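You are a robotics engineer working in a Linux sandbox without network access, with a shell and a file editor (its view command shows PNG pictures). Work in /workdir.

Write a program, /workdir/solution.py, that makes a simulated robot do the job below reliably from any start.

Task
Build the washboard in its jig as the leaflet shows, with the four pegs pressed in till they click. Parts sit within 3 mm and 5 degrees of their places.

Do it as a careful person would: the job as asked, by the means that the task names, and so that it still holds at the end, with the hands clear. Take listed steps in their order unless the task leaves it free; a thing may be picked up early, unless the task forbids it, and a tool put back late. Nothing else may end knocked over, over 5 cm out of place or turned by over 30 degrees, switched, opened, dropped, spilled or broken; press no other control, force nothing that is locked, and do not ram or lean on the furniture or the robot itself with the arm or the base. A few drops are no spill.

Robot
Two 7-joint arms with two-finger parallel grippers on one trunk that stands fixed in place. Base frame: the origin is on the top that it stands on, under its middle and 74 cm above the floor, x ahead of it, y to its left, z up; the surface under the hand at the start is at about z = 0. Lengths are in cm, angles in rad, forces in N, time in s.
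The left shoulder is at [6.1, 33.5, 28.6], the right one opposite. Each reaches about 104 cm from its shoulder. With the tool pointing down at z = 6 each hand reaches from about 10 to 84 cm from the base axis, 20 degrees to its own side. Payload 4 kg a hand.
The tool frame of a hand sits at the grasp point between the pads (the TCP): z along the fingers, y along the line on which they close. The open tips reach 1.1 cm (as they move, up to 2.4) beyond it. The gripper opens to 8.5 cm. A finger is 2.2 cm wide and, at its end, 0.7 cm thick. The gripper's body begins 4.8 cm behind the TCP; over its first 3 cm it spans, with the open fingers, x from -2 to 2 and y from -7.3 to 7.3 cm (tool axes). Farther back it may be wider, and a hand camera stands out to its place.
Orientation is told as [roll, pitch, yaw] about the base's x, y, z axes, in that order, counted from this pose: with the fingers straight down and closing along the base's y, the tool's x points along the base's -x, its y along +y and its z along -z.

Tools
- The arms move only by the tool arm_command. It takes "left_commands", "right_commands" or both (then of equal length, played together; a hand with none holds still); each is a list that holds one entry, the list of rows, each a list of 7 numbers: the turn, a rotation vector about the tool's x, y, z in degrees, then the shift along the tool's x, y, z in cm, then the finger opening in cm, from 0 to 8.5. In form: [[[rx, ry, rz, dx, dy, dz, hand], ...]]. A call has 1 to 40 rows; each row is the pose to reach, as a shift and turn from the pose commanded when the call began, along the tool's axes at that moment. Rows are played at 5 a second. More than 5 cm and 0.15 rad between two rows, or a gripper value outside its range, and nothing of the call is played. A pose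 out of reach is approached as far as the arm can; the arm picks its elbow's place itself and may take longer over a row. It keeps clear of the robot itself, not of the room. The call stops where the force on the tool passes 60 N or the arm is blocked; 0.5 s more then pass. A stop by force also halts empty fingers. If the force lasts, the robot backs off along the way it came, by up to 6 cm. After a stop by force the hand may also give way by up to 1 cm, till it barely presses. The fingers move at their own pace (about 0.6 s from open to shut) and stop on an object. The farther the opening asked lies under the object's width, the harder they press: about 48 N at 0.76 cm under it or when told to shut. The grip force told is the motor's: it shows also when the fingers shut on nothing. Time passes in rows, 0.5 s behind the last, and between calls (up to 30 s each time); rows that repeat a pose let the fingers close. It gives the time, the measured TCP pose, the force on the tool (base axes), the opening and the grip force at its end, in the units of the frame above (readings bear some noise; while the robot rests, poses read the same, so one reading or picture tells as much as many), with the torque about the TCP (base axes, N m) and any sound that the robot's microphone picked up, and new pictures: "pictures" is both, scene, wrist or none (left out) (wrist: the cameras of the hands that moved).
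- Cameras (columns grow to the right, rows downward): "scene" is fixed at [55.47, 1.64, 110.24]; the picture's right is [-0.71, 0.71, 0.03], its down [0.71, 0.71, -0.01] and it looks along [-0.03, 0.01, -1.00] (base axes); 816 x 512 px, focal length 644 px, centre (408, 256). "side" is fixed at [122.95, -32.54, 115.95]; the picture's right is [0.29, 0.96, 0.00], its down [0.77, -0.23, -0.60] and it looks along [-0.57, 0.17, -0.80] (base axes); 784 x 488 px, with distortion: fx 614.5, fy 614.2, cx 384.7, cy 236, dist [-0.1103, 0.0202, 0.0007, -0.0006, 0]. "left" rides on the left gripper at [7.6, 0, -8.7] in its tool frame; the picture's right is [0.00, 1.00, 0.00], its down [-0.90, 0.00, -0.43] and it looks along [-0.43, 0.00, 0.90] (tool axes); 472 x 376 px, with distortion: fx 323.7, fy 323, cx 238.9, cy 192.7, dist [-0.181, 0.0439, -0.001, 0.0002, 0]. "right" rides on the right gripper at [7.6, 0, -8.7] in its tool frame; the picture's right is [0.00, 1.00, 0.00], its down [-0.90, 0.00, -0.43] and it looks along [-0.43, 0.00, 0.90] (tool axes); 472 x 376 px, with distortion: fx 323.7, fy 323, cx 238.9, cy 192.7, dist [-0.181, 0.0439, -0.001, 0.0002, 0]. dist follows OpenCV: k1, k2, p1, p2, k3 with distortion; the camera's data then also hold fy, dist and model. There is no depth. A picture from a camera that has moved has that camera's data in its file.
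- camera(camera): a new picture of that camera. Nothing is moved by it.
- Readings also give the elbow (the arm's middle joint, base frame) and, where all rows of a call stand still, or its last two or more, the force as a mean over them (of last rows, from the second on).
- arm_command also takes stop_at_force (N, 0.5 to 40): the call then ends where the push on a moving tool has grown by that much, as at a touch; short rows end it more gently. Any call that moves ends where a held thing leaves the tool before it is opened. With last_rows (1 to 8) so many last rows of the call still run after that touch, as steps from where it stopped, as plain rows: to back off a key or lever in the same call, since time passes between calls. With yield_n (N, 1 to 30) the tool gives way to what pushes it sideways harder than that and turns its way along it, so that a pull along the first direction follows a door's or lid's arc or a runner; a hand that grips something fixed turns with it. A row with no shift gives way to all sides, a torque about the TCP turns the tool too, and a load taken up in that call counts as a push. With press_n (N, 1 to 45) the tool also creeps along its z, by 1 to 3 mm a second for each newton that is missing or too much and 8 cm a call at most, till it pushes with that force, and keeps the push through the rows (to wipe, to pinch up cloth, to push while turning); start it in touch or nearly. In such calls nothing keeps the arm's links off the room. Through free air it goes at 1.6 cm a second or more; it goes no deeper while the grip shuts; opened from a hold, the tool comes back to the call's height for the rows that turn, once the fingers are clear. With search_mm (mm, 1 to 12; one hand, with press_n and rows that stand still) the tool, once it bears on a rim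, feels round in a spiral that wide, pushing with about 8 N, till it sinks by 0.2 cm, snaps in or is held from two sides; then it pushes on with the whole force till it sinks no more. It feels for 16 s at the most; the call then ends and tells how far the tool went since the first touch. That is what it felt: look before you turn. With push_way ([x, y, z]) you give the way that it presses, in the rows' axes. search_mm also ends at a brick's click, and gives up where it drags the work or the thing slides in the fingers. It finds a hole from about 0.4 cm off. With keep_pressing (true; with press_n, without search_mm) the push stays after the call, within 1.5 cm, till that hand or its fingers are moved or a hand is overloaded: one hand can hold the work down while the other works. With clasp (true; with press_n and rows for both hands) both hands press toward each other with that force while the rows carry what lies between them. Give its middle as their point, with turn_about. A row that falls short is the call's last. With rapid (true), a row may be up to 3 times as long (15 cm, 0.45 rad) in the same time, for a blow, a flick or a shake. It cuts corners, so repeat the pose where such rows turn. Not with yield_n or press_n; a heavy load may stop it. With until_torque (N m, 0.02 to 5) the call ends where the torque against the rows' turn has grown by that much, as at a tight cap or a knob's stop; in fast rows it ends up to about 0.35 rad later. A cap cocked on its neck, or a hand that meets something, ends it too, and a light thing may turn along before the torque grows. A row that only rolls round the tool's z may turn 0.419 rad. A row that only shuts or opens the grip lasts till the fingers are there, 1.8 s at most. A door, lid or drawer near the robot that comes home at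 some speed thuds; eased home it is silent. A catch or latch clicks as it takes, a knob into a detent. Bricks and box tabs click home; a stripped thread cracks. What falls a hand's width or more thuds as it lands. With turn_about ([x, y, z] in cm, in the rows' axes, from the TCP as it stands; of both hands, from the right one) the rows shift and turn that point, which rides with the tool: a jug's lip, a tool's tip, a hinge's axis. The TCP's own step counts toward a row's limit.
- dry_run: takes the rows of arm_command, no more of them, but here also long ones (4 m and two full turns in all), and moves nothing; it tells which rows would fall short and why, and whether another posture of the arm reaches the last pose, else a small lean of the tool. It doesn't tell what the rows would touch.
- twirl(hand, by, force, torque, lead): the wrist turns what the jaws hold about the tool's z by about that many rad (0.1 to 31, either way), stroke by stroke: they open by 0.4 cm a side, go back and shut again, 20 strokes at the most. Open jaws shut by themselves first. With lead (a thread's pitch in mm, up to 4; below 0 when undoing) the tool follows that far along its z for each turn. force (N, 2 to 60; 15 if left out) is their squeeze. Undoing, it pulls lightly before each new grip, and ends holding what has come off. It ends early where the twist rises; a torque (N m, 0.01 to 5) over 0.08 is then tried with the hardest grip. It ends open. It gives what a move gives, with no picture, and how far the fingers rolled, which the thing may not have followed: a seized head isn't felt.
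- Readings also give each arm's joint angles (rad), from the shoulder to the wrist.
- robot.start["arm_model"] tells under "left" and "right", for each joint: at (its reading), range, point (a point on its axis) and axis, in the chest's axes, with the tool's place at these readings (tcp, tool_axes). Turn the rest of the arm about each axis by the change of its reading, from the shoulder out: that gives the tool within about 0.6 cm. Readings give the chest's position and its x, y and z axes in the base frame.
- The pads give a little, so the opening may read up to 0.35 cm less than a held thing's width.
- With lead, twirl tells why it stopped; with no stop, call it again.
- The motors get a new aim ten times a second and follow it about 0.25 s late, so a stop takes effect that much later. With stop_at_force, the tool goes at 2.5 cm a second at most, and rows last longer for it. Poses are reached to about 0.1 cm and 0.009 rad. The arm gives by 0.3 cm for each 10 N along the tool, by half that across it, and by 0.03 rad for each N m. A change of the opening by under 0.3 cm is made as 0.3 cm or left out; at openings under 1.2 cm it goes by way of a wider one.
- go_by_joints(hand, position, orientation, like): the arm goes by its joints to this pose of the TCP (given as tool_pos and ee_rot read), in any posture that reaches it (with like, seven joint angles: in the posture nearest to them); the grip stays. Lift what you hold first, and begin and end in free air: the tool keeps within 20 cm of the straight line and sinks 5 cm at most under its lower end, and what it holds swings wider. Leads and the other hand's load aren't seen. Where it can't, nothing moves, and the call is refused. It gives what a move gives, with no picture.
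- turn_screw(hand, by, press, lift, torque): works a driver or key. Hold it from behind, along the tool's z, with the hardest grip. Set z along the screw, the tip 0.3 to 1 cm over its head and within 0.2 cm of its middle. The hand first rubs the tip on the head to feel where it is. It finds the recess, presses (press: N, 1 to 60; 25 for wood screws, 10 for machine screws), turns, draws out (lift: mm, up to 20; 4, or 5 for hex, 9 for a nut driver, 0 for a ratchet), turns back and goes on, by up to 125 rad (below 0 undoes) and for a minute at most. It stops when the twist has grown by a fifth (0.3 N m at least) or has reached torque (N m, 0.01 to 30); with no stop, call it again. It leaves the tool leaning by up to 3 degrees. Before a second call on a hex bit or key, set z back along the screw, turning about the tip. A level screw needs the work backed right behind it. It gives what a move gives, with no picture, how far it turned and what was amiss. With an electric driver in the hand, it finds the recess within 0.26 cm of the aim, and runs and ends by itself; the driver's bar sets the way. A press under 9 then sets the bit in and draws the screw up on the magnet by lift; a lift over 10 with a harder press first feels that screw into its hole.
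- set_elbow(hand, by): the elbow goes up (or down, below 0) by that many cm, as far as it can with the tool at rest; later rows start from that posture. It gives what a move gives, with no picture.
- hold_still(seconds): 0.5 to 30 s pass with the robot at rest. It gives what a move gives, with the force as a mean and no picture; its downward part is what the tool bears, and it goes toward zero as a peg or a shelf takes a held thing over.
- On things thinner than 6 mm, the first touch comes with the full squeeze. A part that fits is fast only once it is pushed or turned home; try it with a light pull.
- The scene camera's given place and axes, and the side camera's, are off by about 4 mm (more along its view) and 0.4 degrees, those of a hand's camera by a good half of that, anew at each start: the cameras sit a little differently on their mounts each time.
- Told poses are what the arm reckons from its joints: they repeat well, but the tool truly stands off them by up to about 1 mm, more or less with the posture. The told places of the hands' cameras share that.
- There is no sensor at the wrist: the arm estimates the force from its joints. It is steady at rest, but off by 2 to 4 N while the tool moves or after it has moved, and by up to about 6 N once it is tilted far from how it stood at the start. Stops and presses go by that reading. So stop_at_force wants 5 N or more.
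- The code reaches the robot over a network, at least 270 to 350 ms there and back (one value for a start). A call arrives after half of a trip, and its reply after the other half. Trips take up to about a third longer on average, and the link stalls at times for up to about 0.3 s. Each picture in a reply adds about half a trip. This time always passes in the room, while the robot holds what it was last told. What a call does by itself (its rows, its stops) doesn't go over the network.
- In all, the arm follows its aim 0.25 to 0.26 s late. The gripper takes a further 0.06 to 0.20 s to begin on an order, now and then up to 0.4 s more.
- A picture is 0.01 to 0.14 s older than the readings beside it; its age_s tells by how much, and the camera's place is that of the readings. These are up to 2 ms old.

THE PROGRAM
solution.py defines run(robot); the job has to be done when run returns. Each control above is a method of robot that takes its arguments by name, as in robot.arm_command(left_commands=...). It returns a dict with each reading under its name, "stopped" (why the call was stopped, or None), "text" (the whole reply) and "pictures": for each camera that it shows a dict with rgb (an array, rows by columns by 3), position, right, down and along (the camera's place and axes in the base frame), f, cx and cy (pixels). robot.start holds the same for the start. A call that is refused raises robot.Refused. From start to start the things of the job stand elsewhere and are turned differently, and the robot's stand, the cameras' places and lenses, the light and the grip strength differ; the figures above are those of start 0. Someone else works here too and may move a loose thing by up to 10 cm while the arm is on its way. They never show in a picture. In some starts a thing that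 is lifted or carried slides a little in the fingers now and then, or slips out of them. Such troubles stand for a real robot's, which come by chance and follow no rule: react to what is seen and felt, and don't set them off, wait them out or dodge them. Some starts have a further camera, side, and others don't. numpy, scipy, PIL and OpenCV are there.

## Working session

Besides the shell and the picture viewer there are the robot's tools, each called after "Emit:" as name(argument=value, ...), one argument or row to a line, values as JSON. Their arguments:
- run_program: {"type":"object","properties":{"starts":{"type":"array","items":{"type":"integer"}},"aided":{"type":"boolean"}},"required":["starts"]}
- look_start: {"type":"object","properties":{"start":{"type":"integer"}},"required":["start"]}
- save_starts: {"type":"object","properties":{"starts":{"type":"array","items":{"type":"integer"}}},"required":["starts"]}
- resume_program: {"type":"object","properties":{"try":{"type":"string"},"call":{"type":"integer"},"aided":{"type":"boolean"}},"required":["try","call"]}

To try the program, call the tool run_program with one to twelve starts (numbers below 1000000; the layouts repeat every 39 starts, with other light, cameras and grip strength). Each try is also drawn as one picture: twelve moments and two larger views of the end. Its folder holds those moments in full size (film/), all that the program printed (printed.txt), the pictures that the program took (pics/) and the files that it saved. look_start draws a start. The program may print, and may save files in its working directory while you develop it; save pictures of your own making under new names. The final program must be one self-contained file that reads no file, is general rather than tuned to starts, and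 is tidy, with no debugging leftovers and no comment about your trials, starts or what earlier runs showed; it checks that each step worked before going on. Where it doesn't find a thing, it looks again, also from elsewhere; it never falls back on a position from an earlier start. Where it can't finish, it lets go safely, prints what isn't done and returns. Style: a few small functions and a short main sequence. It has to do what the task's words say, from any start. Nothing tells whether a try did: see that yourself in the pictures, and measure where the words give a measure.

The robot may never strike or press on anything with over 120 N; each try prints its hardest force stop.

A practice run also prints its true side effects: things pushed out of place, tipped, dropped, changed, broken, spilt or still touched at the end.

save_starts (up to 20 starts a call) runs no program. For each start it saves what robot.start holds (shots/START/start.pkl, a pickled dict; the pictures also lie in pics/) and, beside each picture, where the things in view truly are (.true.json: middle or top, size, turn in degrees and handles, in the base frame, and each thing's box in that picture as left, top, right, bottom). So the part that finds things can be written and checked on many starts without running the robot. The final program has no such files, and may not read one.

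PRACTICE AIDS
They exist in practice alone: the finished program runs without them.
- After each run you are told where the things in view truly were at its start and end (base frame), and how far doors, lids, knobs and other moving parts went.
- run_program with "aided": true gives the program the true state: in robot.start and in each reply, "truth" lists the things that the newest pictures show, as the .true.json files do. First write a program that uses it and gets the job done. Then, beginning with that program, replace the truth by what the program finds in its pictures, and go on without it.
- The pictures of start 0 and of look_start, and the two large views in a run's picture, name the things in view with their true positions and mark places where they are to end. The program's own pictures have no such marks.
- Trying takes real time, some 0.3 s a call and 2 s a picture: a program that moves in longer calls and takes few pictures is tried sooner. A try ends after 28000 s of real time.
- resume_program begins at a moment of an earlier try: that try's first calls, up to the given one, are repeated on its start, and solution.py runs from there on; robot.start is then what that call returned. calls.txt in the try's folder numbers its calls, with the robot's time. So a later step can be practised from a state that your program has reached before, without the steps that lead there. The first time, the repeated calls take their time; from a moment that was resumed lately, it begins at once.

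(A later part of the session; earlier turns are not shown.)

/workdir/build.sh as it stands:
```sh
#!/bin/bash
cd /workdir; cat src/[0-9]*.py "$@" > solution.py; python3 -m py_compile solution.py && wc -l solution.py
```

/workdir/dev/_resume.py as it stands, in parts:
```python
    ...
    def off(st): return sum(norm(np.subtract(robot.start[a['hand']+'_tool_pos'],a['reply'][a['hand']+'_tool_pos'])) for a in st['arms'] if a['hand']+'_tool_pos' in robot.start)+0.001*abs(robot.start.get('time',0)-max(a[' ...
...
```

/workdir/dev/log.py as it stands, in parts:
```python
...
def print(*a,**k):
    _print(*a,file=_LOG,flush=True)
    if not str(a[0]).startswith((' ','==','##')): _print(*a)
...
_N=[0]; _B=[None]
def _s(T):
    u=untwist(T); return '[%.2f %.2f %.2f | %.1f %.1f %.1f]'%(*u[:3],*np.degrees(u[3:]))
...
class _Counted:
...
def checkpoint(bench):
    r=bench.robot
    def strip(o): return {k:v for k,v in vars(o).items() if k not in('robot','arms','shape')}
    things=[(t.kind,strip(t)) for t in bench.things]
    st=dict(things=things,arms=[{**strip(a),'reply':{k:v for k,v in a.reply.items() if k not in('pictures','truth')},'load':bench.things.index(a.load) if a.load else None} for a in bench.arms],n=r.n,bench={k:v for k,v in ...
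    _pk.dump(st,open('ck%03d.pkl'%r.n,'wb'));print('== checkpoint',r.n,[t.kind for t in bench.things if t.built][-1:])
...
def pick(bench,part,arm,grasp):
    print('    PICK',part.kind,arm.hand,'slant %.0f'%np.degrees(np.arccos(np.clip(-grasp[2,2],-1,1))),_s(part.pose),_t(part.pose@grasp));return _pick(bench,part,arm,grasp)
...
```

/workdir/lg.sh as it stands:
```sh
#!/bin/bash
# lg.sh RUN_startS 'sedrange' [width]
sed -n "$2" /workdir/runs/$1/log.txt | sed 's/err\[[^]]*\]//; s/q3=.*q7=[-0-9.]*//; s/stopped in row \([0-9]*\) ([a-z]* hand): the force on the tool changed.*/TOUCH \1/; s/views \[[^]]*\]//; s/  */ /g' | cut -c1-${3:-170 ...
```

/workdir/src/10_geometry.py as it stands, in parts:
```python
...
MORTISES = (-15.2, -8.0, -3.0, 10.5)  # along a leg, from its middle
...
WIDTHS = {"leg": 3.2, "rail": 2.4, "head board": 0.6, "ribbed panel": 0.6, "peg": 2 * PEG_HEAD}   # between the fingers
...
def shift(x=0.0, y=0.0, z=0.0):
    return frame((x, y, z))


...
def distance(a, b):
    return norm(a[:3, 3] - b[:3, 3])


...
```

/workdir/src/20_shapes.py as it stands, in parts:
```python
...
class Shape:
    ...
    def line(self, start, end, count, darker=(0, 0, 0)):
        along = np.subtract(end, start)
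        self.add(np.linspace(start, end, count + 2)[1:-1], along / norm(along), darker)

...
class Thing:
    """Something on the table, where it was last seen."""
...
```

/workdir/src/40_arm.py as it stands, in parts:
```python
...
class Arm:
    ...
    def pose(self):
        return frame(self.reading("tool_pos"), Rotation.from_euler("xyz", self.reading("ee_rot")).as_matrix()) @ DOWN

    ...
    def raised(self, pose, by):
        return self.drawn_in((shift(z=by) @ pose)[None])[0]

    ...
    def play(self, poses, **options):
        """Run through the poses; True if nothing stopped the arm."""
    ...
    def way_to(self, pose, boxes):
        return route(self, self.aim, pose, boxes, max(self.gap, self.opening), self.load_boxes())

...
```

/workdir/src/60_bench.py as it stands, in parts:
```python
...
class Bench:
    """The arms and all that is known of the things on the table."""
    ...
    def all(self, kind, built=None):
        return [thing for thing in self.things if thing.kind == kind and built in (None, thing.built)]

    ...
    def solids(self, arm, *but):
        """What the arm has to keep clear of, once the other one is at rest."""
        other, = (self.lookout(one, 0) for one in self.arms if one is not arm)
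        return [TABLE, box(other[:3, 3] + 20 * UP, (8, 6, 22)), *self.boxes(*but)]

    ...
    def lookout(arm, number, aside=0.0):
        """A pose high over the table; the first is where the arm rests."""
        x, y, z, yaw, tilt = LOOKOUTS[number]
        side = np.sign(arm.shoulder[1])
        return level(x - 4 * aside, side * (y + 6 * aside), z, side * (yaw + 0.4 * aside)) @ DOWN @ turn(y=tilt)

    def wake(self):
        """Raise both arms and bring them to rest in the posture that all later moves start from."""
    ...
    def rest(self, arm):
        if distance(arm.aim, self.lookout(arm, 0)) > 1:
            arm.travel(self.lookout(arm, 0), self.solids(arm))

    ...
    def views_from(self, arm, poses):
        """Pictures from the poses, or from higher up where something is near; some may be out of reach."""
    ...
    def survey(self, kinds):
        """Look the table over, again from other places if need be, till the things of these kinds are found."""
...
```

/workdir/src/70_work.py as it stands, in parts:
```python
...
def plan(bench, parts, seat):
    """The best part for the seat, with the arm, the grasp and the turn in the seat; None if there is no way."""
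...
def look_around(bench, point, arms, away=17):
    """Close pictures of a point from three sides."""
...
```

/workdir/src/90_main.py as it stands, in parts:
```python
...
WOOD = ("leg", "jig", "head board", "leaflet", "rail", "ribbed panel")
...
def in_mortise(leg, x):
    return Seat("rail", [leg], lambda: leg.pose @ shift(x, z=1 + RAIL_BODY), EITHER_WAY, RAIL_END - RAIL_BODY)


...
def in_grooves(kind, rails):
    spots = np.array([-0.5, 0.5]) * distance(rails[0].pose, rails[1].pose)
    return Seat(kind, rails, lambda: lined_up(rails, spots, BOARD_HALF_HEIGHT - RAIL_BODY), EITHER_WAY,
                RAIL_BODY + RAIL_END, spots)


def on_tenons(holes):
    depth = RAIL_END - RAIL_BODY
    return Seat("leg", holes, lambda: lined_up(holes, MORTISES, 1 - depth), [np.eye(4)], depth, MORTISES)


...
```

```bash
cd /workdir && ./lg.sh 022_start6 '/fit#94 /,/fit#10[1] /p' 200 | grep -v " n3 \["; ./lg.sh 022_start6 '470,482p' 200; ./lg.sh 022_start5 '/fit#90 /,+16p' 200 | grep -v " n3 \["
```

```text
 fit#94 hole sup 1.00 -> [44.14 8.48 17.90 | 0.0 -0.0 96.1] delta [0.03 -0.05 -0.00 | -0.0 0.0 -0.0]
 fit#95 leg INHAND sup 1.00 -> [47.55 12.93 21.91 | -0.1 0.1 95.8] delta [-0.00 0.00 0.01 | -0.0 0.1 -0.0]
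 t686 r n10 [45.19 -2.10 21.38 | lean -0.5 0.1 yaw 95.8] F[-1.7, -0.6, -1.6] T[0.08, -0.29, 0.06] gap 3.20/48 
 fit#96 leg INHAND sup 0.82 -> [45.13 -2.04 19.71 | -0.2 0.1 95.8] delta [-0.00 -0.00 0.02 | 0.0 0.1 0.0]
 settled miss [ 0.01 0.06 0.03 0.01 0.06 -0.08] feet [ 46.79 -17.06 18.18 44.16 8.51 18.07]
 t699 r n9 [45.17 -2.09 20.00 | lean -0.7 0.0 yaw 95.8] F[-0.7, 0.0, -2.0] T[-0.02, -0.08, 0.34] gap 3.20/48 {'stop_at_force': 8} 
 fit#97 leg INHAND sup 0.94 -> [45.14 -2.03 18.30 | -0.4 0.3 95.9] delta [-0.00 -0.00 0.02 | 0.0 0.1 0.0]
 LOWER leg to 1.40 True heights [1.4 1.35 1.32 1.22]
 t702 r n5 [45.25 -1.99 18.84 | lean -1.2 -0.3 yaw 95.8] F[-0.5, -0.9, 4.2] T[-0.16, -0.1, 0.09] gap 3.20/48 {'stop_at_force': 18} 
 fit#98 leg INHAND sup 0.99 -> [45.22 -1.96 17.14 | -1.3 0.7 95.9] delta [-0.01 0.00 -0.03 | 0.0 0.3 -0.0]
 LOWER leg to 0.00 False heights [ 0.48 0.33 0.23 -0.06]
 t704 r n4 [45.19 -2.00 20.70 | lean -0.6 0.1 yaw 95.8] F[-1.3, -2.3, -2.2] T[0.3, -0.25, 0.08] gap 3.20/48 
 settled miss [-0.04 0.01 0.06 0.01 0.02 0.01] feet [ 46.74 -17.11 18.21 44.16 8.46 18.16]
 t716 r n10 [45.24 -2.07 19.97 | lean -0.1 -0.1 yaw 95.7] F[-1.6, 0.9, -2.9] T[0.05, -0.24, 0.15] gap 3.20/48 {'stop_at_force': 8} 
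 fit#99 leg INHAND sup 1.00 -> [45.20 -1.98 18.29 | -0.3 -0.1 95.8] delta [0.00 0.00 -0.01 | -0.0 -0.1 -0.0]
 LOWER leg to 1.40 True heights [1.3 1.3 1.3 1.31]
 t719 r n5 [45.28 -2.00 19.04 | lean 0.3 -0.3 yaw 95.9] F[-0.9, -0.9, 6.9] T[0.27, 0.09, 0.26] gap 3.20/48 {'stop_at_force': 18} 
 fit#100 leg INHAND sup 0.99 -> [45.18 -1.96 17.36 | -0.1 -0.5 95.9] delta [-0.00 -0.00 0.00 | 0.0 0.1 0.0]
 LOWER leg to 0.00 False heights [0.28 0.32 0.35 0.43]
 t721 r n4 [45.20 -2.09 20.84 | lean -0.1 -0.1 yaw 95.7] F[-0.7, -0.8, -3.1] T[0.17, -0.05, 0.11] gap 3.20/48 
 t723 r n6 [41.18 -1.41 23.54 | lean -0.1 -0.1 yaw 95.7] F[-0.3, 0.3, -1.0] T[0.02, -0.14, 0.21] gap 3.20/48 
 t726 r n7 [49.08 -0.64 23.56 | lean 0.1 0.2 yaw 95.7] F[-1.4, -0.7, -2.3] T[0.08, -0.29, 0.18] gap 3.20/48 
 t728 r n5 [49.65 -5.57 23.57 | lean 0.1 0.2 yaw 95.7] F[-1.2, -0.5, -2.7] T[0.13, -0.35, 0.12] gap 3.20/48 
 t731 r n7 [41.64 -6.33 23.57 | lean -0.2 -0.0 yaw 95.8] F[-2.5, 0.1, -2.6] T[0.09, -0.42, -0.06] gap 3.20/48 
 t734 r n11 [39.72 12.00 23.57 | lean -0.2 -0.1 yaw 95.7] F[-0.9, -0.6, -2.1] T[0.14, -0.34, 0.2] gap 3.20/48 
 t737 r n7 [47.75 12.81 23.55 | lean -0.0 0.2 yaw 95.7] F[-1.4, -0.8, -2.0] T[0.15, -0.35, 0.25] gap 3.20/48 
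 t741 r n14 [50.45 -12.72 23.58 | lean -0.0 0.2 yaw 95.8] F[-1.8, 0.0, -1.3] T[0.11, -0.19, 0.1] gap 3.20/48 
 t744 r n7 [42.44 -13.61 23.52 | lean 0.1 0.2 yaw 95.8] F[0.0, -0.9, -2.8] T[0.07, -0.03, 0.08] gap 3.20/48 
 fit#101 hole sup 1.00 -> [46.78 -17.15 17.90 | 0.0 -0.0 95.2] delta [0.00 -0.02 -0.00 | 0.0 0.0 -0.0]
 t814 r n3 [45.14 -2.14 21.17 | lean -0.4 0.1 yaw 96.0] F[-0.4, -0.5, -2.7] T[0.12, -0.09, 0.06] gap 3.20/48 
 settled miss [ 0.03 0.01 0.03 -0.09 -0. -0.02] feet [ 46.75 -17.15 18.18 44.03 8.41 18.12]
 t817 r n9 [45.16 -2.12 20.21 | lean -0.4 0.1 yaw 96.0] F[-1.3, -0.5, -1.9] T[0.03, -0.22, 0.17] gap 3.20/48 {'stop_at_force': 8} 
 fit#115 leg INHAND sup 0.99 -> [45.12 -2.03 18.19 | -0.3 0.1 96.1] delta [-0.00 0.00 0.01 | -0.0 0.1 0.0]
 LOWER leg to 1.40 True heights [1.23 1.2 1.19 1.14]
 t819 r n5 [45.16 -2.08 18.92 | lean -0.3 0.1 yaw 96.0] F[0.2, -0.5, -2.3] T[0.31, -0.05, 0.14] gap 3.20/48 {'stop_at_force': 18} 
 fit#116 leg INHAND sup 0.99 -> [45.11 -2.04 16.91 | -0.1 -0.1 96.1] delta [0.00 -0.00 -0.00 | 0.0 -0.1 0.0]
 LOWER leg to 0.00 True heights [-0.13 -0.12 -0.11 -0.1 ]
 t821 r n3 [45.19 -2.10 18.91 | lean -0.3 0.1 yaw 96.0] F[0.4, -0.6, -1.5] T[0.2, 0.03, 0.1] gap 4.40/0 
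 t823 r n4 [45.18 -2.14 24.96 | lean -0.3 0.1 yaw 96.0] F[-0.2, -0.9, -2.2] T[0.09, -0.02, 0.01] gap 4.40/0 
 t825 r n6 [49.18 -1.77 27.94 | lean -0.3 0.1 yaw 96.0] F[-1.2, -0.5, -0.7] T[0.2, -0.15, 0.05] gap 6.52/0 
 t828 r n7 [41.21 -2.53 27.96 | lean -0.3 0.1 yaw 96.0] F[-0.1, -1.0, -2.0] T[0.21, 0.21, 0.12] gap 6.52/0 
 fit#117 leg sup 0.96 -> [45.24 -1.98 16.93 | -0.1 0.1 96.0] delta [-0.00 0.02 -0.06 | 0.0 0.1 0.1]
 fit#90 hole sup 1.00 -> [34.29 2.21 17.90 | -0.0 -0.0 135.0] delta [-0.01 0.00 0.00 | 0.0 0.0 0.0]
 fit#91 leg INHAND sup 0.76 -> [52.44 -10.41 21.95 | -0.4 0.2 135.0] delta [-0.01 -0.00 0.03 | 0.0 0.3 -0.0]
 t663 l n8 [41.74 -5.20 21.75 | lean -0.0 0.2 yaw 135.1] F[-0.8, 0.7, -0.2] T[-0.03, -0.1, 0.1] gap 3.19/40 
 fit#92 leg INHAND sup 0.94 -> [41.75 -5.28 19.80 | 0.5 0.3 135.0] delta [0.00 0.00 -0.02 | -0.0 -0.2 0.0]
 settled miss [ 0.03 0.03 0.02 -0.05 -0.05 0.03] feet [ 52.49 -15.93 18.17 34.24 2.17 18.18]
 t677 l n9 [41.70 -5.27 20.21 | lean 0.3 -0.3 yaw 135.3] F[1.1, 2.2, -1.1] T[-0.15, 0.15, -0.01] gap 3.19/40 {'stop_at_force': 8} 
 fit#93 leg INHAND sup 0.64 -> [41.71 -5.32 18.30 | 0.3 -0.2 135.2] delta [0.01 0.00 -0.02 | -0.0 -0.1 -0.0]
 LOWER leg to 1.40 True heights [1.18 1.21 1.23 1.27]
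 t679 l n5 [41.77 -5.37 19.49 | lean 0.3 -0.1 yaw 135.2] F[1.0, 2.4, 8.0] T[-0.03, 0.48, -0.11] gap 3.19/41 {'stop_at_force': 18} 
 fit#94 leg INHAND sup 0.70 -> [41.78 -5.43 17.54 | 0.4 -0.2 135.2] delta [0.02 -0.00 -0.01 | -0.0 -0.0 -0.0]
```

```bash
cd /workdir
cat > dev/probe4.py <<'E'
_TR={}
_cam=_Counted.__getattr__
def _ga(s,k):
    g=_cam(s,k)
    def h(*a,**kw):
        r=g(*a,**kw)
        if k=='camera' and 'truth' in r:
            T=r['truth'];T=T.get('things',T) if isinstance(T,dict) else T
            if isinstance(T,dict): T=[t for v in T.values() for t in (v['things'] if isinstance(v,dict) else v)]
            for t in T: _TR[(t['name'],tuple(np.round(np.array(t['centre'])/1.5)))]=t
        return r
    return h
_Counted.__getattr__=_ga
def _go(robot):
    bench=Bench(robot);bench.wake();bench.survey(WOOD)
    rng=np.random.default_rng(int(abs(bench.things[0].pose[0,3])*1000))
    rack=np.mean([r.pose[:3,3] for r in bench.all('rail')],0)
    jig,=bench.all('jig');leg=Thing('leg',jig.pose@shift(z=2))
    rails=[Thing('rail',leg.pose@shift(x,z=7.5)) for x in MORTISES]
    seats=[in_grooves('head board',rails[:2]),in_grooves('ribbed panel',rails[2:])]+[in_mortise(leg,x) for x in MORTISES[:3]]+[on_tenons([Thing('hole',r.pose@shift(z=8.4)) for r in rails])]
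    for seat in seats:
        try:
            part,arm,grasp,way=plan(bench,bench.all(seat.kind),seat)
            pick(bench,part,arm,grasp)
            poses=arm.way_to(shift(z=seat.depth+4)@seat.where()@way@inv(arm.hold),bench.solids(arm))
            k=rng.integers(2,len(poses));arm.play(poses[:k]);print('DROP',part.kind,_s(part.pose))
            arm.load=None;bench.things.remove(part);arm.opening=WIDTHS[part.kind]+.5;arm.play(poses[k:k+3])
        except Exception as e: print('ERR',seat.kind,repr(e)[:80])
        for arm in bench.arms:
            if arm.load: bench.things.remove(arm.load);arm.load=None
            if distance(arm.aim,bench.lookout(arm,0))>1:
                arm.opening=6.5;arm.play(line(arm.aim,arm.raised(arm.aim,max(0,26-arm.aim[2,3])),3))
    _TR.clear();first=_N[0]+1
    for arm in bench.arms: bench.views_from(arm,[bench.lookout(arm,k) for k in range(5)])
    info=dict(survey=list(range(first,_N[0]+1)),close=[],rack=rack);truth=list(_TR.values());checkpoint(bench)
    for t in truth:
        if t['name']=='peg' or (t['name'] in('washboard rail','head board','ribbed panel') and t['centre'][2]<6):
            if t['centre'][2]<-2 or t['centre'][0]<15: continue
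            first=_N[0]+1
            try: look_around(bench,np.array(t['centre']),bench.arms,17 if t['name']=='peg' else 27)
            except Stuck as e: print('ERR look',e);break
            info['close'].append((t,list(range(first,_N[0]+1))))
    info['truth']=truth;_pk.dump(info,open('info.pkl','wb'))
    for a in bench.arms: bench.rest(a)
def run(robot):
    try: _go(robot)
    except Exception as e: print('  '+_tb.format_exc());print('CRASH',repr(e)[:150])
E
cat dev/aided.py | head -20; ./build.sh dev/log.py dev/probe4.py
```

```text
def run(robot):
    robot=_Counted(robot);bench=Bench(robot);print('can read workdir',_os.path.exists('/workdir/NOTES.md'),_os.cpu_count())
    names={'washboard jig':'jig','washboard leg':'leg','washboard rail':'rail','peg':'peg','head board':'head board','ribbed panel':'ribbed panel'}
    tr=robot.start['truth']; tr=tr['things'] if isinstance(tr,dict) else tr
    for t in tr:
        if t['name'] in names:
            k=names[t['name']];c=list(t['centre'])
            if k=='jig': c[2]=0
            bench.things.append(Thing(k,level(*c,np.radians(t['yaw']))))
    for arm in bench.arms:
        arm.go(shift(z=40-arm.pose[2,3])@arm.drawn_in(arm.pose[None])[0])
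    for arm in bench.arms:
        arm.go_by_joints(bench.rest_pose(arm));print(arm.reading('joint angles'),arm.posture(arm.pose[None])[0],arm.reply['time'])
    # calibration
    jig,=bench.all('jig')
    for arm in bench.arms:
        views=[]
        b=np.arctan2(*(jig.pose[:3,3]-arm.shoulder)[1::-1])
        for yaw in (1.0,np.pi-.7,np.pi+.7,2*np.pi-1.0)[::int(np.sign(arm.shoulder[1]))]:
            bench.travel(arm,arm.drawn_in((level(*(jig.pose[:2,3]+[6,0]),22,b+yaw)@DOWN)[None])[0]);views.append(arm.look())
1520 solution.py
```

```bash
cd /workdir; ls; wc -l src/*.py dev/*.py; cat build.sh; cat dev/probe4.py
```

```text
__pycache__
ba1.py
build.sh
dev
kin.py
lg.sh
lib0.py
mont.py
offline.py
padfit.py
pics
resume.sh
runs
shots
showfit.py
smoke.py
solution.py
src
src_old1
start0
t_board.py
t_ck.py
t_find.py
t_leaf.py
t_pads.py
t_peg.py
t_pegshape.py
t_probe.py
t_scan.py
t_stock.py
tr.py
v
vis0.py
  136 src/10_geometry.py
  188 src/20_shapes.py
  176 src/30_camera.py
  221 src/40_arm.py
  127 src/50_find.py
  115 src/60_bench.py
  230 src/70_work.py
   79 src/80_pegs.py
   79 src/90_main.py
   11 dev/_resume.py
   33 dev/aided.py
   11 dev/collect.py
  122 dev/log.py
    9 dev/mockhooks.py
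    8 dev/probe1.py
   13 dev/probe2.py
   33 dev/probe3.py
   47 dev/probe4.py
 1638 total
#!/bin/bash
cd /workdir; cat src/[0-9]*.py "$@" > solution.py; python3 -m py_compile solution.py && wc -l solution.py
_TR={}
_cam=_Counted.__getattr__
def _ga(s,k):
    g=_cam(s,k)
    def h(*a,**kw):
        r=g(*a,**kw)
        if k=='camera' and 'truth' in r:
            T=r['truth'];T=T.get('things',T) if isinstance(T,dict) else T
            if isinstance(T,dict): T=[t for v in T.values() for t in (v['things'] if isinstance(v,dict) else v)]
            for t in T: _TR[(t['name'],tuple(np.round(np.array(t['centre'])/1.5)))]=t
        return r
    return h
_Counted.__getattr__=_ga
def _go(robot):
    bench=Bench(robot);bench.wake();bench.survey(WOOD)
    rng=np.random.default_rng(int(abs(bench.things[0].pose[0,3])*1000))
    rack=np.mean([r.pose[:3,3] for r in bench.all('rail')],0)
    jig,=bench.all('jig');leg=Thing('leg',jig.pose@shift(z=2))
    rails=[Thing('rail',leg.pose@shift(x,z=7.5)) for x in MORTISES]
    seats=[in_grooves('head board',rails[:2]),in_grooves('ribbed panel',rails[2:])]+[in_mortise(leg,x) for x in MORTISES[:3]]+[on_tenons([Thing('hole',r.pose@shift(z=8.4)) for r in rails])]
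    for seat in seats:
        try:
            part,arm,grasp,way=plan(bench,bench.all(seat.kind),seat)
            pick(bench,part,arm,grasp)
            poses=arm.way_to(shift(z=seat.depth+4)@seat.where()@way@inv(arm.hold),bench.solids(arm))
            k=rng.integers(2,len(poses));arm.play(poses[:k]);print('DROP',part.kind,_s(part.pose))
            arm.load=None;bench.things.remove(part);arm.opening=WIDTHS[part.kind]+.5;arm.play(poses[k:k+3])
        except Exception as e: print('ERR',seat.kind,repr(e)[:80])
        for arm in bench.arms:
            if arm.load: bench.things.remove(arm.load);arm.load=None
            if distance(arm.aim,bench.lookout(arm,0))>1:
                arm.opening=6.5;arm.play(line(arm.aim,arm.raised(arm.aim,max(0,26-arm.aim[2,3])),3))
    _TR.clear();first=_N[0]+1
    for arm in bench.arms: bench.views_from(arm,[bench.lookout(arm,k) for k in range(5)])
    info=dict(survey=list(range(first,_N[0]+1)),close=[],rack=rack);truth=list(_TR.values());checkpoint(bench)
    for t in truth:
        if t['name']=='peg' or (t['name'] in('washboard rail','head board','ribbed panel') and t['centre'][2]<6):
            if t['centre'][2]<-2 or t['centre'][0]<15: continue
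            first=_N[0]+1
            try: look_around(bench,np.array(t['centre']),bench.arms,17 if t['name']=='peg' else 27)
            except Stuck as e: print('ERR look',e);break
            info['close'].append((t,list(range(first,_N[0]+1))))
    info['truth']=truth;_pk.dump(info,open('info.pkl','wb'))
    for a in bench.arms: bench.rest(a)
def run(robot):
    try: _go(robot)
    except Exception as e: print('  '+_tb.format_exc());print('CRASH',repr(e)[:150])
```

```bash
cd /workdir; cat src/10_geometry.py src/20_shapes.py
```

```text
"""Builds the washboard in its jig: leg, four rails, two boards, second leg, four pegs.

Lengths are in cm and angles in rad. A pose is a 4 x 4 matrix in the base frame, unless it is
said to be in another. Parts are found in the pictures of the hand cameras, and measured by laying
the edges of their known shapes on those in the picture: before the grasp, in the hand, and in place.
"""
from itertools import product

import cv2
import numpy as np
from numpy.linalg import inv, norm
from scipy.spatial.transform import Rotation

# ---------------------------------------------------------------- sizes of the kit

JIG_TOP = 1.0                        # the floor of the jig; its x runs from HEAD to FEET
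MORTISES = (-15.2, -8.0, -3.0, 10.5)  # along a leg, from its middle
RAIL_BODY, RAIL_END = 6.5, 8.4       # from a rail's middle to its shoulders and to its ends
BOARD_HALF_HEIGHT = 6.45
PEG_HEAD, PEG_SHANK, PEG_HALF = 0.95, 0.28, 1.2   # two radii, and the length of head and of shank
TRAY_TOP = 0.8                       # the parts are laid out on trays
HOLDERS = (-9.6, -3.2, 3.2, 9.6)     # along the rail tray, from its middle
BOARDS = ("head board", "ribbed panel")
WIDTHS = {"leg": 3.2, "rail": 2.4, "head board": 0.6, "ribbed panel": 0.6, "peg": 2 * PEG_HEAD}   # between the fingers
UP = np.array([0.0, 0.0, 1.0])


class Stuck(Exception):
    """A step did not work out."""


# ---------------------------------------------------------------- poses


def frame(position=(0, 0, 0), axes=np.eye(3)):
    pose = np.eye(4)
    pose[:3, :3], pose[:3, 3] = axes, position
    return pose


def shift(x=0.0, y=0.0, z=0.0):
    return frame((x, y, z))


def turn(x=0.0, y=0.0, z=0.0):
    return frame(axes=Rotation.from_rotvec([x, y, z]).as_matrix())


def twist(six):
    return shift(*six[:3]) @ turn(*six[3:])


def untwist(pose):
    return np.r_[pose[:3, 3], Rotation.from_matrix(pose[:3, :3]).as_rotvec()]


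def level(x, y, z, yaw):
    return shift(x, y, z) @ turn(z=yaw)


def heading(pose):
    return np.arctan2(pose[1, 0], pose[0, 0])


def apply(pose, points):
    return np.asarray(points) @ pose[:3, :3].T + pose[:3, 3]


def distance(a, b):
    return norm(a[:3, 3] - b[:3, 3])


def wrap(angle):
    return (angle + np.pi) % (2 * np.pi) - np.pi


def swing(start, end):
    """The rotation vector of the least turn that takes one direction to another."""
    axis = np.cross(start, end)
    if norm(axis) < 1e-9:
        return np.array([np.pi * (start @ end < 0), 0, 0])
    return axis / norm(axis) * np.arctan2(norm(axis), start @ end)


def line(start, end, step, turn_step=0.12):
    """Evenly spaced poses after start, up to end."""
    change = untwist(inv(start) @ end)
    count = int(max(1, np.ceil(norm(change[:3]) / step), np.ceil(norm(change[3:]) / turn_step)))
    return [start @ twist(change * k / count) for k in range(1, count + 1)]


def box(middle, half):
    return frame(middle), np.array(half, float)


def placed(pose, boxes):
    return [(pose @ place, half) for place, half in boxes]


def box_points(boxes, spacing=1.5):
    """Points that fill the boxes."""
    grids = [apply(place, list(product(*(np.linspace(-size, size, int(2 * size / spacing) + 2) for size in half))))
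             for place, half in boxes]
    return np.concatenate([np.zeros((0, 3)), *grids])


def beyond(points, place, half):
    """How far each point is from a box; below 0 inside it."""
    x, y, z = np.moveaxis(np.abs((points - place[:3, 3]) @ place[:3, :3]) - half, -1, 0)
    outside = np.sqrt(np.maximum(x, 0) ** 2 + np.maximum(y, 0) ** 2 + np.maximum(z, 0) ** 2)
    return outside + np.minimum(np.maximum(np.maximum(x, y), z), 0)


def gaps(centres, radii, boxes, enough=2.0):
    """For each row of balls: how near it comes to the boxes, up to a gap that is enough."""
    nearest, middles = np.full(len(centres), enough), centres.mean(1)
    sizes = (norm(centres - middles[:, None], axis=2) + radii).max(1)
    for one in boxes:
        near = beyond(middles, *one) < sizes + nearest
        if near.any():
            nearest[near] = np.minimum(nearest[near], (beyond(centres[near], *one) - radii).min(1))
    return nearest


def hidden(eye, points, boxes):
    """Which points have a box between them and the eye."""
    blocked = np.zeros(len(points), bool)
    for place, half in boxes:
        start = (eye - place[:3, 3]) @ place[:3, :3]
        rays = (points - eye) @ place[:3, :3] + 1e-12
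        near, far = (0.01 - half - start) / rays, (half - 0.01 - start) / rays
        enter, leave = np.minimum(near, far).max(1), np.maximum(near, far).min(1)
        blocked |= (enter < leave) & (enter < 1) & (leave > 0)
    return blocked


# ---------------------------------------------------------------- shapes


class Shape:
    """Boxes that stand for a thing, and points on its edges, each with the edge's direction and darker side."""

    def __init__(self, *boxes):
        self.boxes = list(boxes)
        self.edges = np.zeros((0, 3, 3))

    def add(self, points, along, darker=(0, 0, 0)):
        self.edges = np.r_[self.edges, np.stack(np.broadcast_arrays(points, along, darker), axis=1)]

    def line(self, start, end, count, darker=(0, 0, 0)):
        along = np.subtract(end, start)
        self.add(np.linspace(start, end, count + 2)[1:-1], along / norm(along), darker)

    def rectangle(self, middle, half_x, half_y, counts, dark_inside=0):
        x, y, z = middle
        for side in (-1, 1):
            dark = -side * dark_inside
            self.line((x - half_x, y + side * half_y, z), (x + half_x, y + side * half_y, z), counts[0], (0, dark, 0))
            self.line((x + side * half_x, y - half_y, z), (x + side * half_x, y + half_y, z), counts[1], (dark, 0, 0))

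    def circle(self, z, radius, count, dark_inside=0):
        angles = np.linspace(0, 2 * np.pi, count, endpoint=False)
        outward = np.c_[np.cos(angles), np.sin(angles), np.zeros(count)]
        self.add(radius * outward + z * UP, np.cross(UP, outward), -dark_inside * outward)

    def seen_from(self, eye):
        return self.edges


class Plate(Shape):
    """A plate on the table, known by its outline."""

    def __init__(self, half_x, half_y, top, dark, *boxes):
        super().__init__(box((0, 0, top / 2), (half_x, half_y, top / 2)), *boxes)
        self.dark = dark
        self.rectangle((0, 0, top), half_x, half_y, (int(2.5 * half_x) + 5, int(2.5 * half_y) + 5), dark_inside=1)

    def seen_from(self, eye):
        edges = self.edges.copy()
        edges[np.sum((eye - edges[:, 0]) * edges[:, 2], axis=1) < 0, 0, 2] = 0
        edges[:, 2] *= self.dark
        return edges


class Board(Shape):
    """Upright, with its faces toward y; known by its outline and, if it has ribs, by their ends."""

    def __init__(self, half_width, bevel, ribs=0):
        super().__init__(box((0, 0, 0), (half_width - 0.1, 0.1, BOARD_HALF_HEIGHT - 0.1)))
        self.core, self.bevel, self.ribs = np.array([half_width, 0.3, BOARD_HALF_HEIGHT]) - bevel, bevel, ribs
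        rate = np.pi * ribs / half_width
        for x, side in product(np.linspace(-half_width, half_width, 4 * ribs + 1)[1:-1], (-1, 1)):
            along = np.array([1, -side * 0.09 * rate * np.sin(rate * x), 0])
            self.add([(x, side * (0.21 + 0.09 * np.cos(rate * x)), BOARD_HALF_HEIGHT)], along / norm(along))

    def seen_from(self, eye):
        shape = Shape()
        for axis, signs in product(range(3), product((-1, 1), repeat=2)):
            out, along = np.insert(signs, axis, 0), np.eye(3)[axis]
            middle = out * self.core
            faces = np.sum(out * (eye - middle) > 0)
            normal = np.cross(along, eye - middle) if faces == 1 else out
            middle = middle + self.bevel * normal / norm(normal) * np.sign(normal @ out)
            if (faces == 1 or (faces == 2 and axis == 1)) and (axis > 0 or (out[2] > 0 and not self.ribs)):
                shape.line(middle - along * self.core, middle + along * self.core, 6 if axis == 1 else 16)
        return np.r_[self.edges, shape.edges]


class Peg(Shape):
    """Head up, with its neck at the origin; known by its outline."""

    radii, heights = (0.1, PEG_SHANK, PEG_SHANK, 0.94, 0.92, 0.82, 0.5), (-1.22, -1.1, -0.01, 0, 0.8, 1.02, 1.1)

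    def __init__(self):
        heads = [(turn(z=yaw) @ shift(z=PEG_HALF / 2), np.array([0.88, 0.37, PEG_HALF / 2]))
                 for yaw in np.arange(4) * np.pi / 4]
        super().__init__(*heads, box((0, 0, -PEG_HALF / 2), (PEG_SHANK, PEG_SHANK, PEG_HALF / 2)))
        for k in (0, 1, 3, 4, 5, 6):
            self.circle(self.heights[k], self.radii[k], int(8 + 32 * self.radii[k]))

    def seen_from(self, eye):
        sides = Shape()
        for k, side in product((1, 3), (-1, 1)):
            angle = np.arctan2(eye[1], eye[0]) + side * np.arccos(min(1, self.radii[k] / norm(eye[:2])))
            sides.line(*(apply(turn(z=angle), (self.radii[j], 0, self.heights[j])) for j in (k, k + 1)), 7)
        edges = np.r_[self.edges, sides.edges]
        points = edges[:, 0]
        edges[:, 2] = np.where(points[:, 2:] < 0, -0.5, 0.4) * PEG_HALF * UP - points
        rays = points + np.linspace(-2, 2, 61)[:, None, None] * (eye - points) / norm(eye - points, axis=1, keepdims=True)
        radius = np.min([np.interp(rays[..., 2] + dz, self.heights, self.radii, 0, 0) for dz in (-0.015, 0.015)], axis=0)
        return edges[~(norm(rays[..., :2], axis=-1) < radius - 0.015).any(0)]


def jig_shape():
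    stops = [box((x, y, 1.5), (1.5, 0.4, 0.5)) for x in (-11.6, 13.5) for y in (-2.15, 2.15)]
    ends = [box((x, 0, 1.5), (0.4, 1.5, 0.5)) for x in (-17.55, 17.55)]
    return Plate(19, 4, JIG_TOP, True, *stops, *ends)


def leg_shape():
    cuts = np.reshape([-17, *np.add.outer(MORTISES, (-0.675, 0.675)).ravel(), 17], (-1, 2))
    shape = Shape(*(box((0, y, 0), (17, 0.41, 1)) for y in (-1.19, 1.19)),
                  *(box(((a + b) / 2, 0, 0), ((b - a) / 2, 1, 1)) for a, b in cuts))
    shape.rectangle((0, 0, 1), 17, 1.6, (44, 5))
    for x in MORTISES:
        shape.rectangle((x, 0, 1), 0.675, 0.775, (5, 5), dark_inside=1)
    return shape


def rail_shape():
    """Upright, with its grooves facing along x."""
    side, lip, tenon_x, tenon_y = 1.185, 0.38, 0.6, 0.7
    cheeks = [box((0, k * (side + lip) / 2, 0), (side, (side - lip) / 2, RAIL_BODY)) for k in (-1, 1)]
    shape = Shape(box((0, 0, 0), (tenon_x, tenon_y, RAIL_END - 0.05)), *cheeks)
    for i, j in product((-1, 1), repeat=2):
        shape.line((i * side, j * side, -RAIL_BODY), (i * side, j * side, RAIL_BODY), 14)
        shape.line((i * side, j * lip, -RAIL_BODY), (i * side, j * lip, RAIL_BODY), 14, darker=(0, -j, 0))
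        shape.line((-side, i * side, j * RAIL_BODY), (side, i * side, j * RAIL_BODY), 6)
        for k in (-1, 1):
            shape.line((i * side, j * lip, k * RAIL_BODY), (i * side, j * side, k * RAIL_BODY), 3)
            shape.line((i * tenon_x, j * tenon_y, k * RAIL_BODY), (i * tenon_x, j * tenon_y, k * RAIL_END), 3)
    for k in (-1, 1):
        shape.circle(k * RAIL_END, 0.295, 16, dark_inside=1)
    return shape


def hole_shape():
    """The hole in the end of a tenon."""
    shape = Shape()
    shape.circle(0, 0.295, 24, dark_inside=1)
    return shape


def rail_tray_shape():
    holders = [box((x, y, top / 2), (half, half, top / 2))
               for x, half, top in ((-3.2, 1.6, 2.9), (3.6, 1.1, 2.2)) for y in HOLDERS]
    return Plate(6.5, 12, TRAY_TOP, False, *holders)


def leaflet_shape():
    """A sheet that leans toward y over its base plate."""
    sheet = shift(0, -2.9, 13.3) @ turn(x=-0.47), np.array([21.5, 0.8, 15.0])
    return Plate(21, 9.65, 0.3, False, sheet, box((0, 3, 9), (14, 5.5, 9)))


def pad_shape():
    """The pads of the open fingers, in the tool's frame."""
    shape = Shape()
    for k in (-1, 1):
        shape.line((1.125, k * 4.39, -2.5), (1.125, k * 4.39, 0.6), 12, darker=(0, -k, 0))
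        shape.line((1.125, k * 4.9, -2.5), (1.125, k * 4.9, -0.2), 10, darker=(0, k, 0))
        shape.line((1.125, k * 4.4, -2.74), (1.125, k * 4.9, -2.74), 4)
        shape.line((-1.125, k * 4.275, -2.5), (-1.125, k * 4.275, 0.6), 12, darker=(0, k, 0))
        shape.line((-0.7, k * 4.275, 1.06), (0.6, k * 4.275, 1.06), 6, darker=(0, 0, -1))
    return shape


PADS = pad_shape()
SHAPES = {"jig": jig_shape(), "leg": leg_shape(), "rail": rail_shape(), "peg": Peg(), "hole": hole_shape(),
          "head board": Board(2.95, 0.14), "ribbed panel": Board(6.1, 0.02, ribs=14),
          "rail tray": rail_tray_shape(), "leg tray": Plate(18.5, 6, TRAY_TOP, False), "leaflet": leaflet_shape()}
FLAT = (0.5, 0.5, 0.01, 0.0003, 0.0003, 0.06)   # how far a thing may be from where it was seen, along and about its axes
SPREADS = {"leg": (0.5, 0.5, 0.2, 0.1, 0.01, 0.06), "rail": (0.5, 0.5, 0.01, 0.01, 0.01, 0.2),
           "peg": (0.4, 0.4, 0.4, 0.2, 0.2, 0.001),
           "head board": (0.5, 0.5, 0.01, 0.03, 0.0003, 0.1), "ribbed panel": (0.5, 0.5, 0.01, 0.03, 0.0003, 0.1)}


class Thing:
    """Something on the table, where it was last seen."""

    def __init__(self, kind, pose):
        self.kind, self.pose = kind, pose
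        self.shape = SHAPES[kind]
        self.source = pose      # where it was last picked up
        self.built = False      # whether it is in its place in the washboard

    @property
    def spread(self):
        return np.array(FLAT if self.built else SPREADS.get(self.kind, FLAT))

    def boxes(self):
        return placed(self.pose, self.shape.boxes)
```

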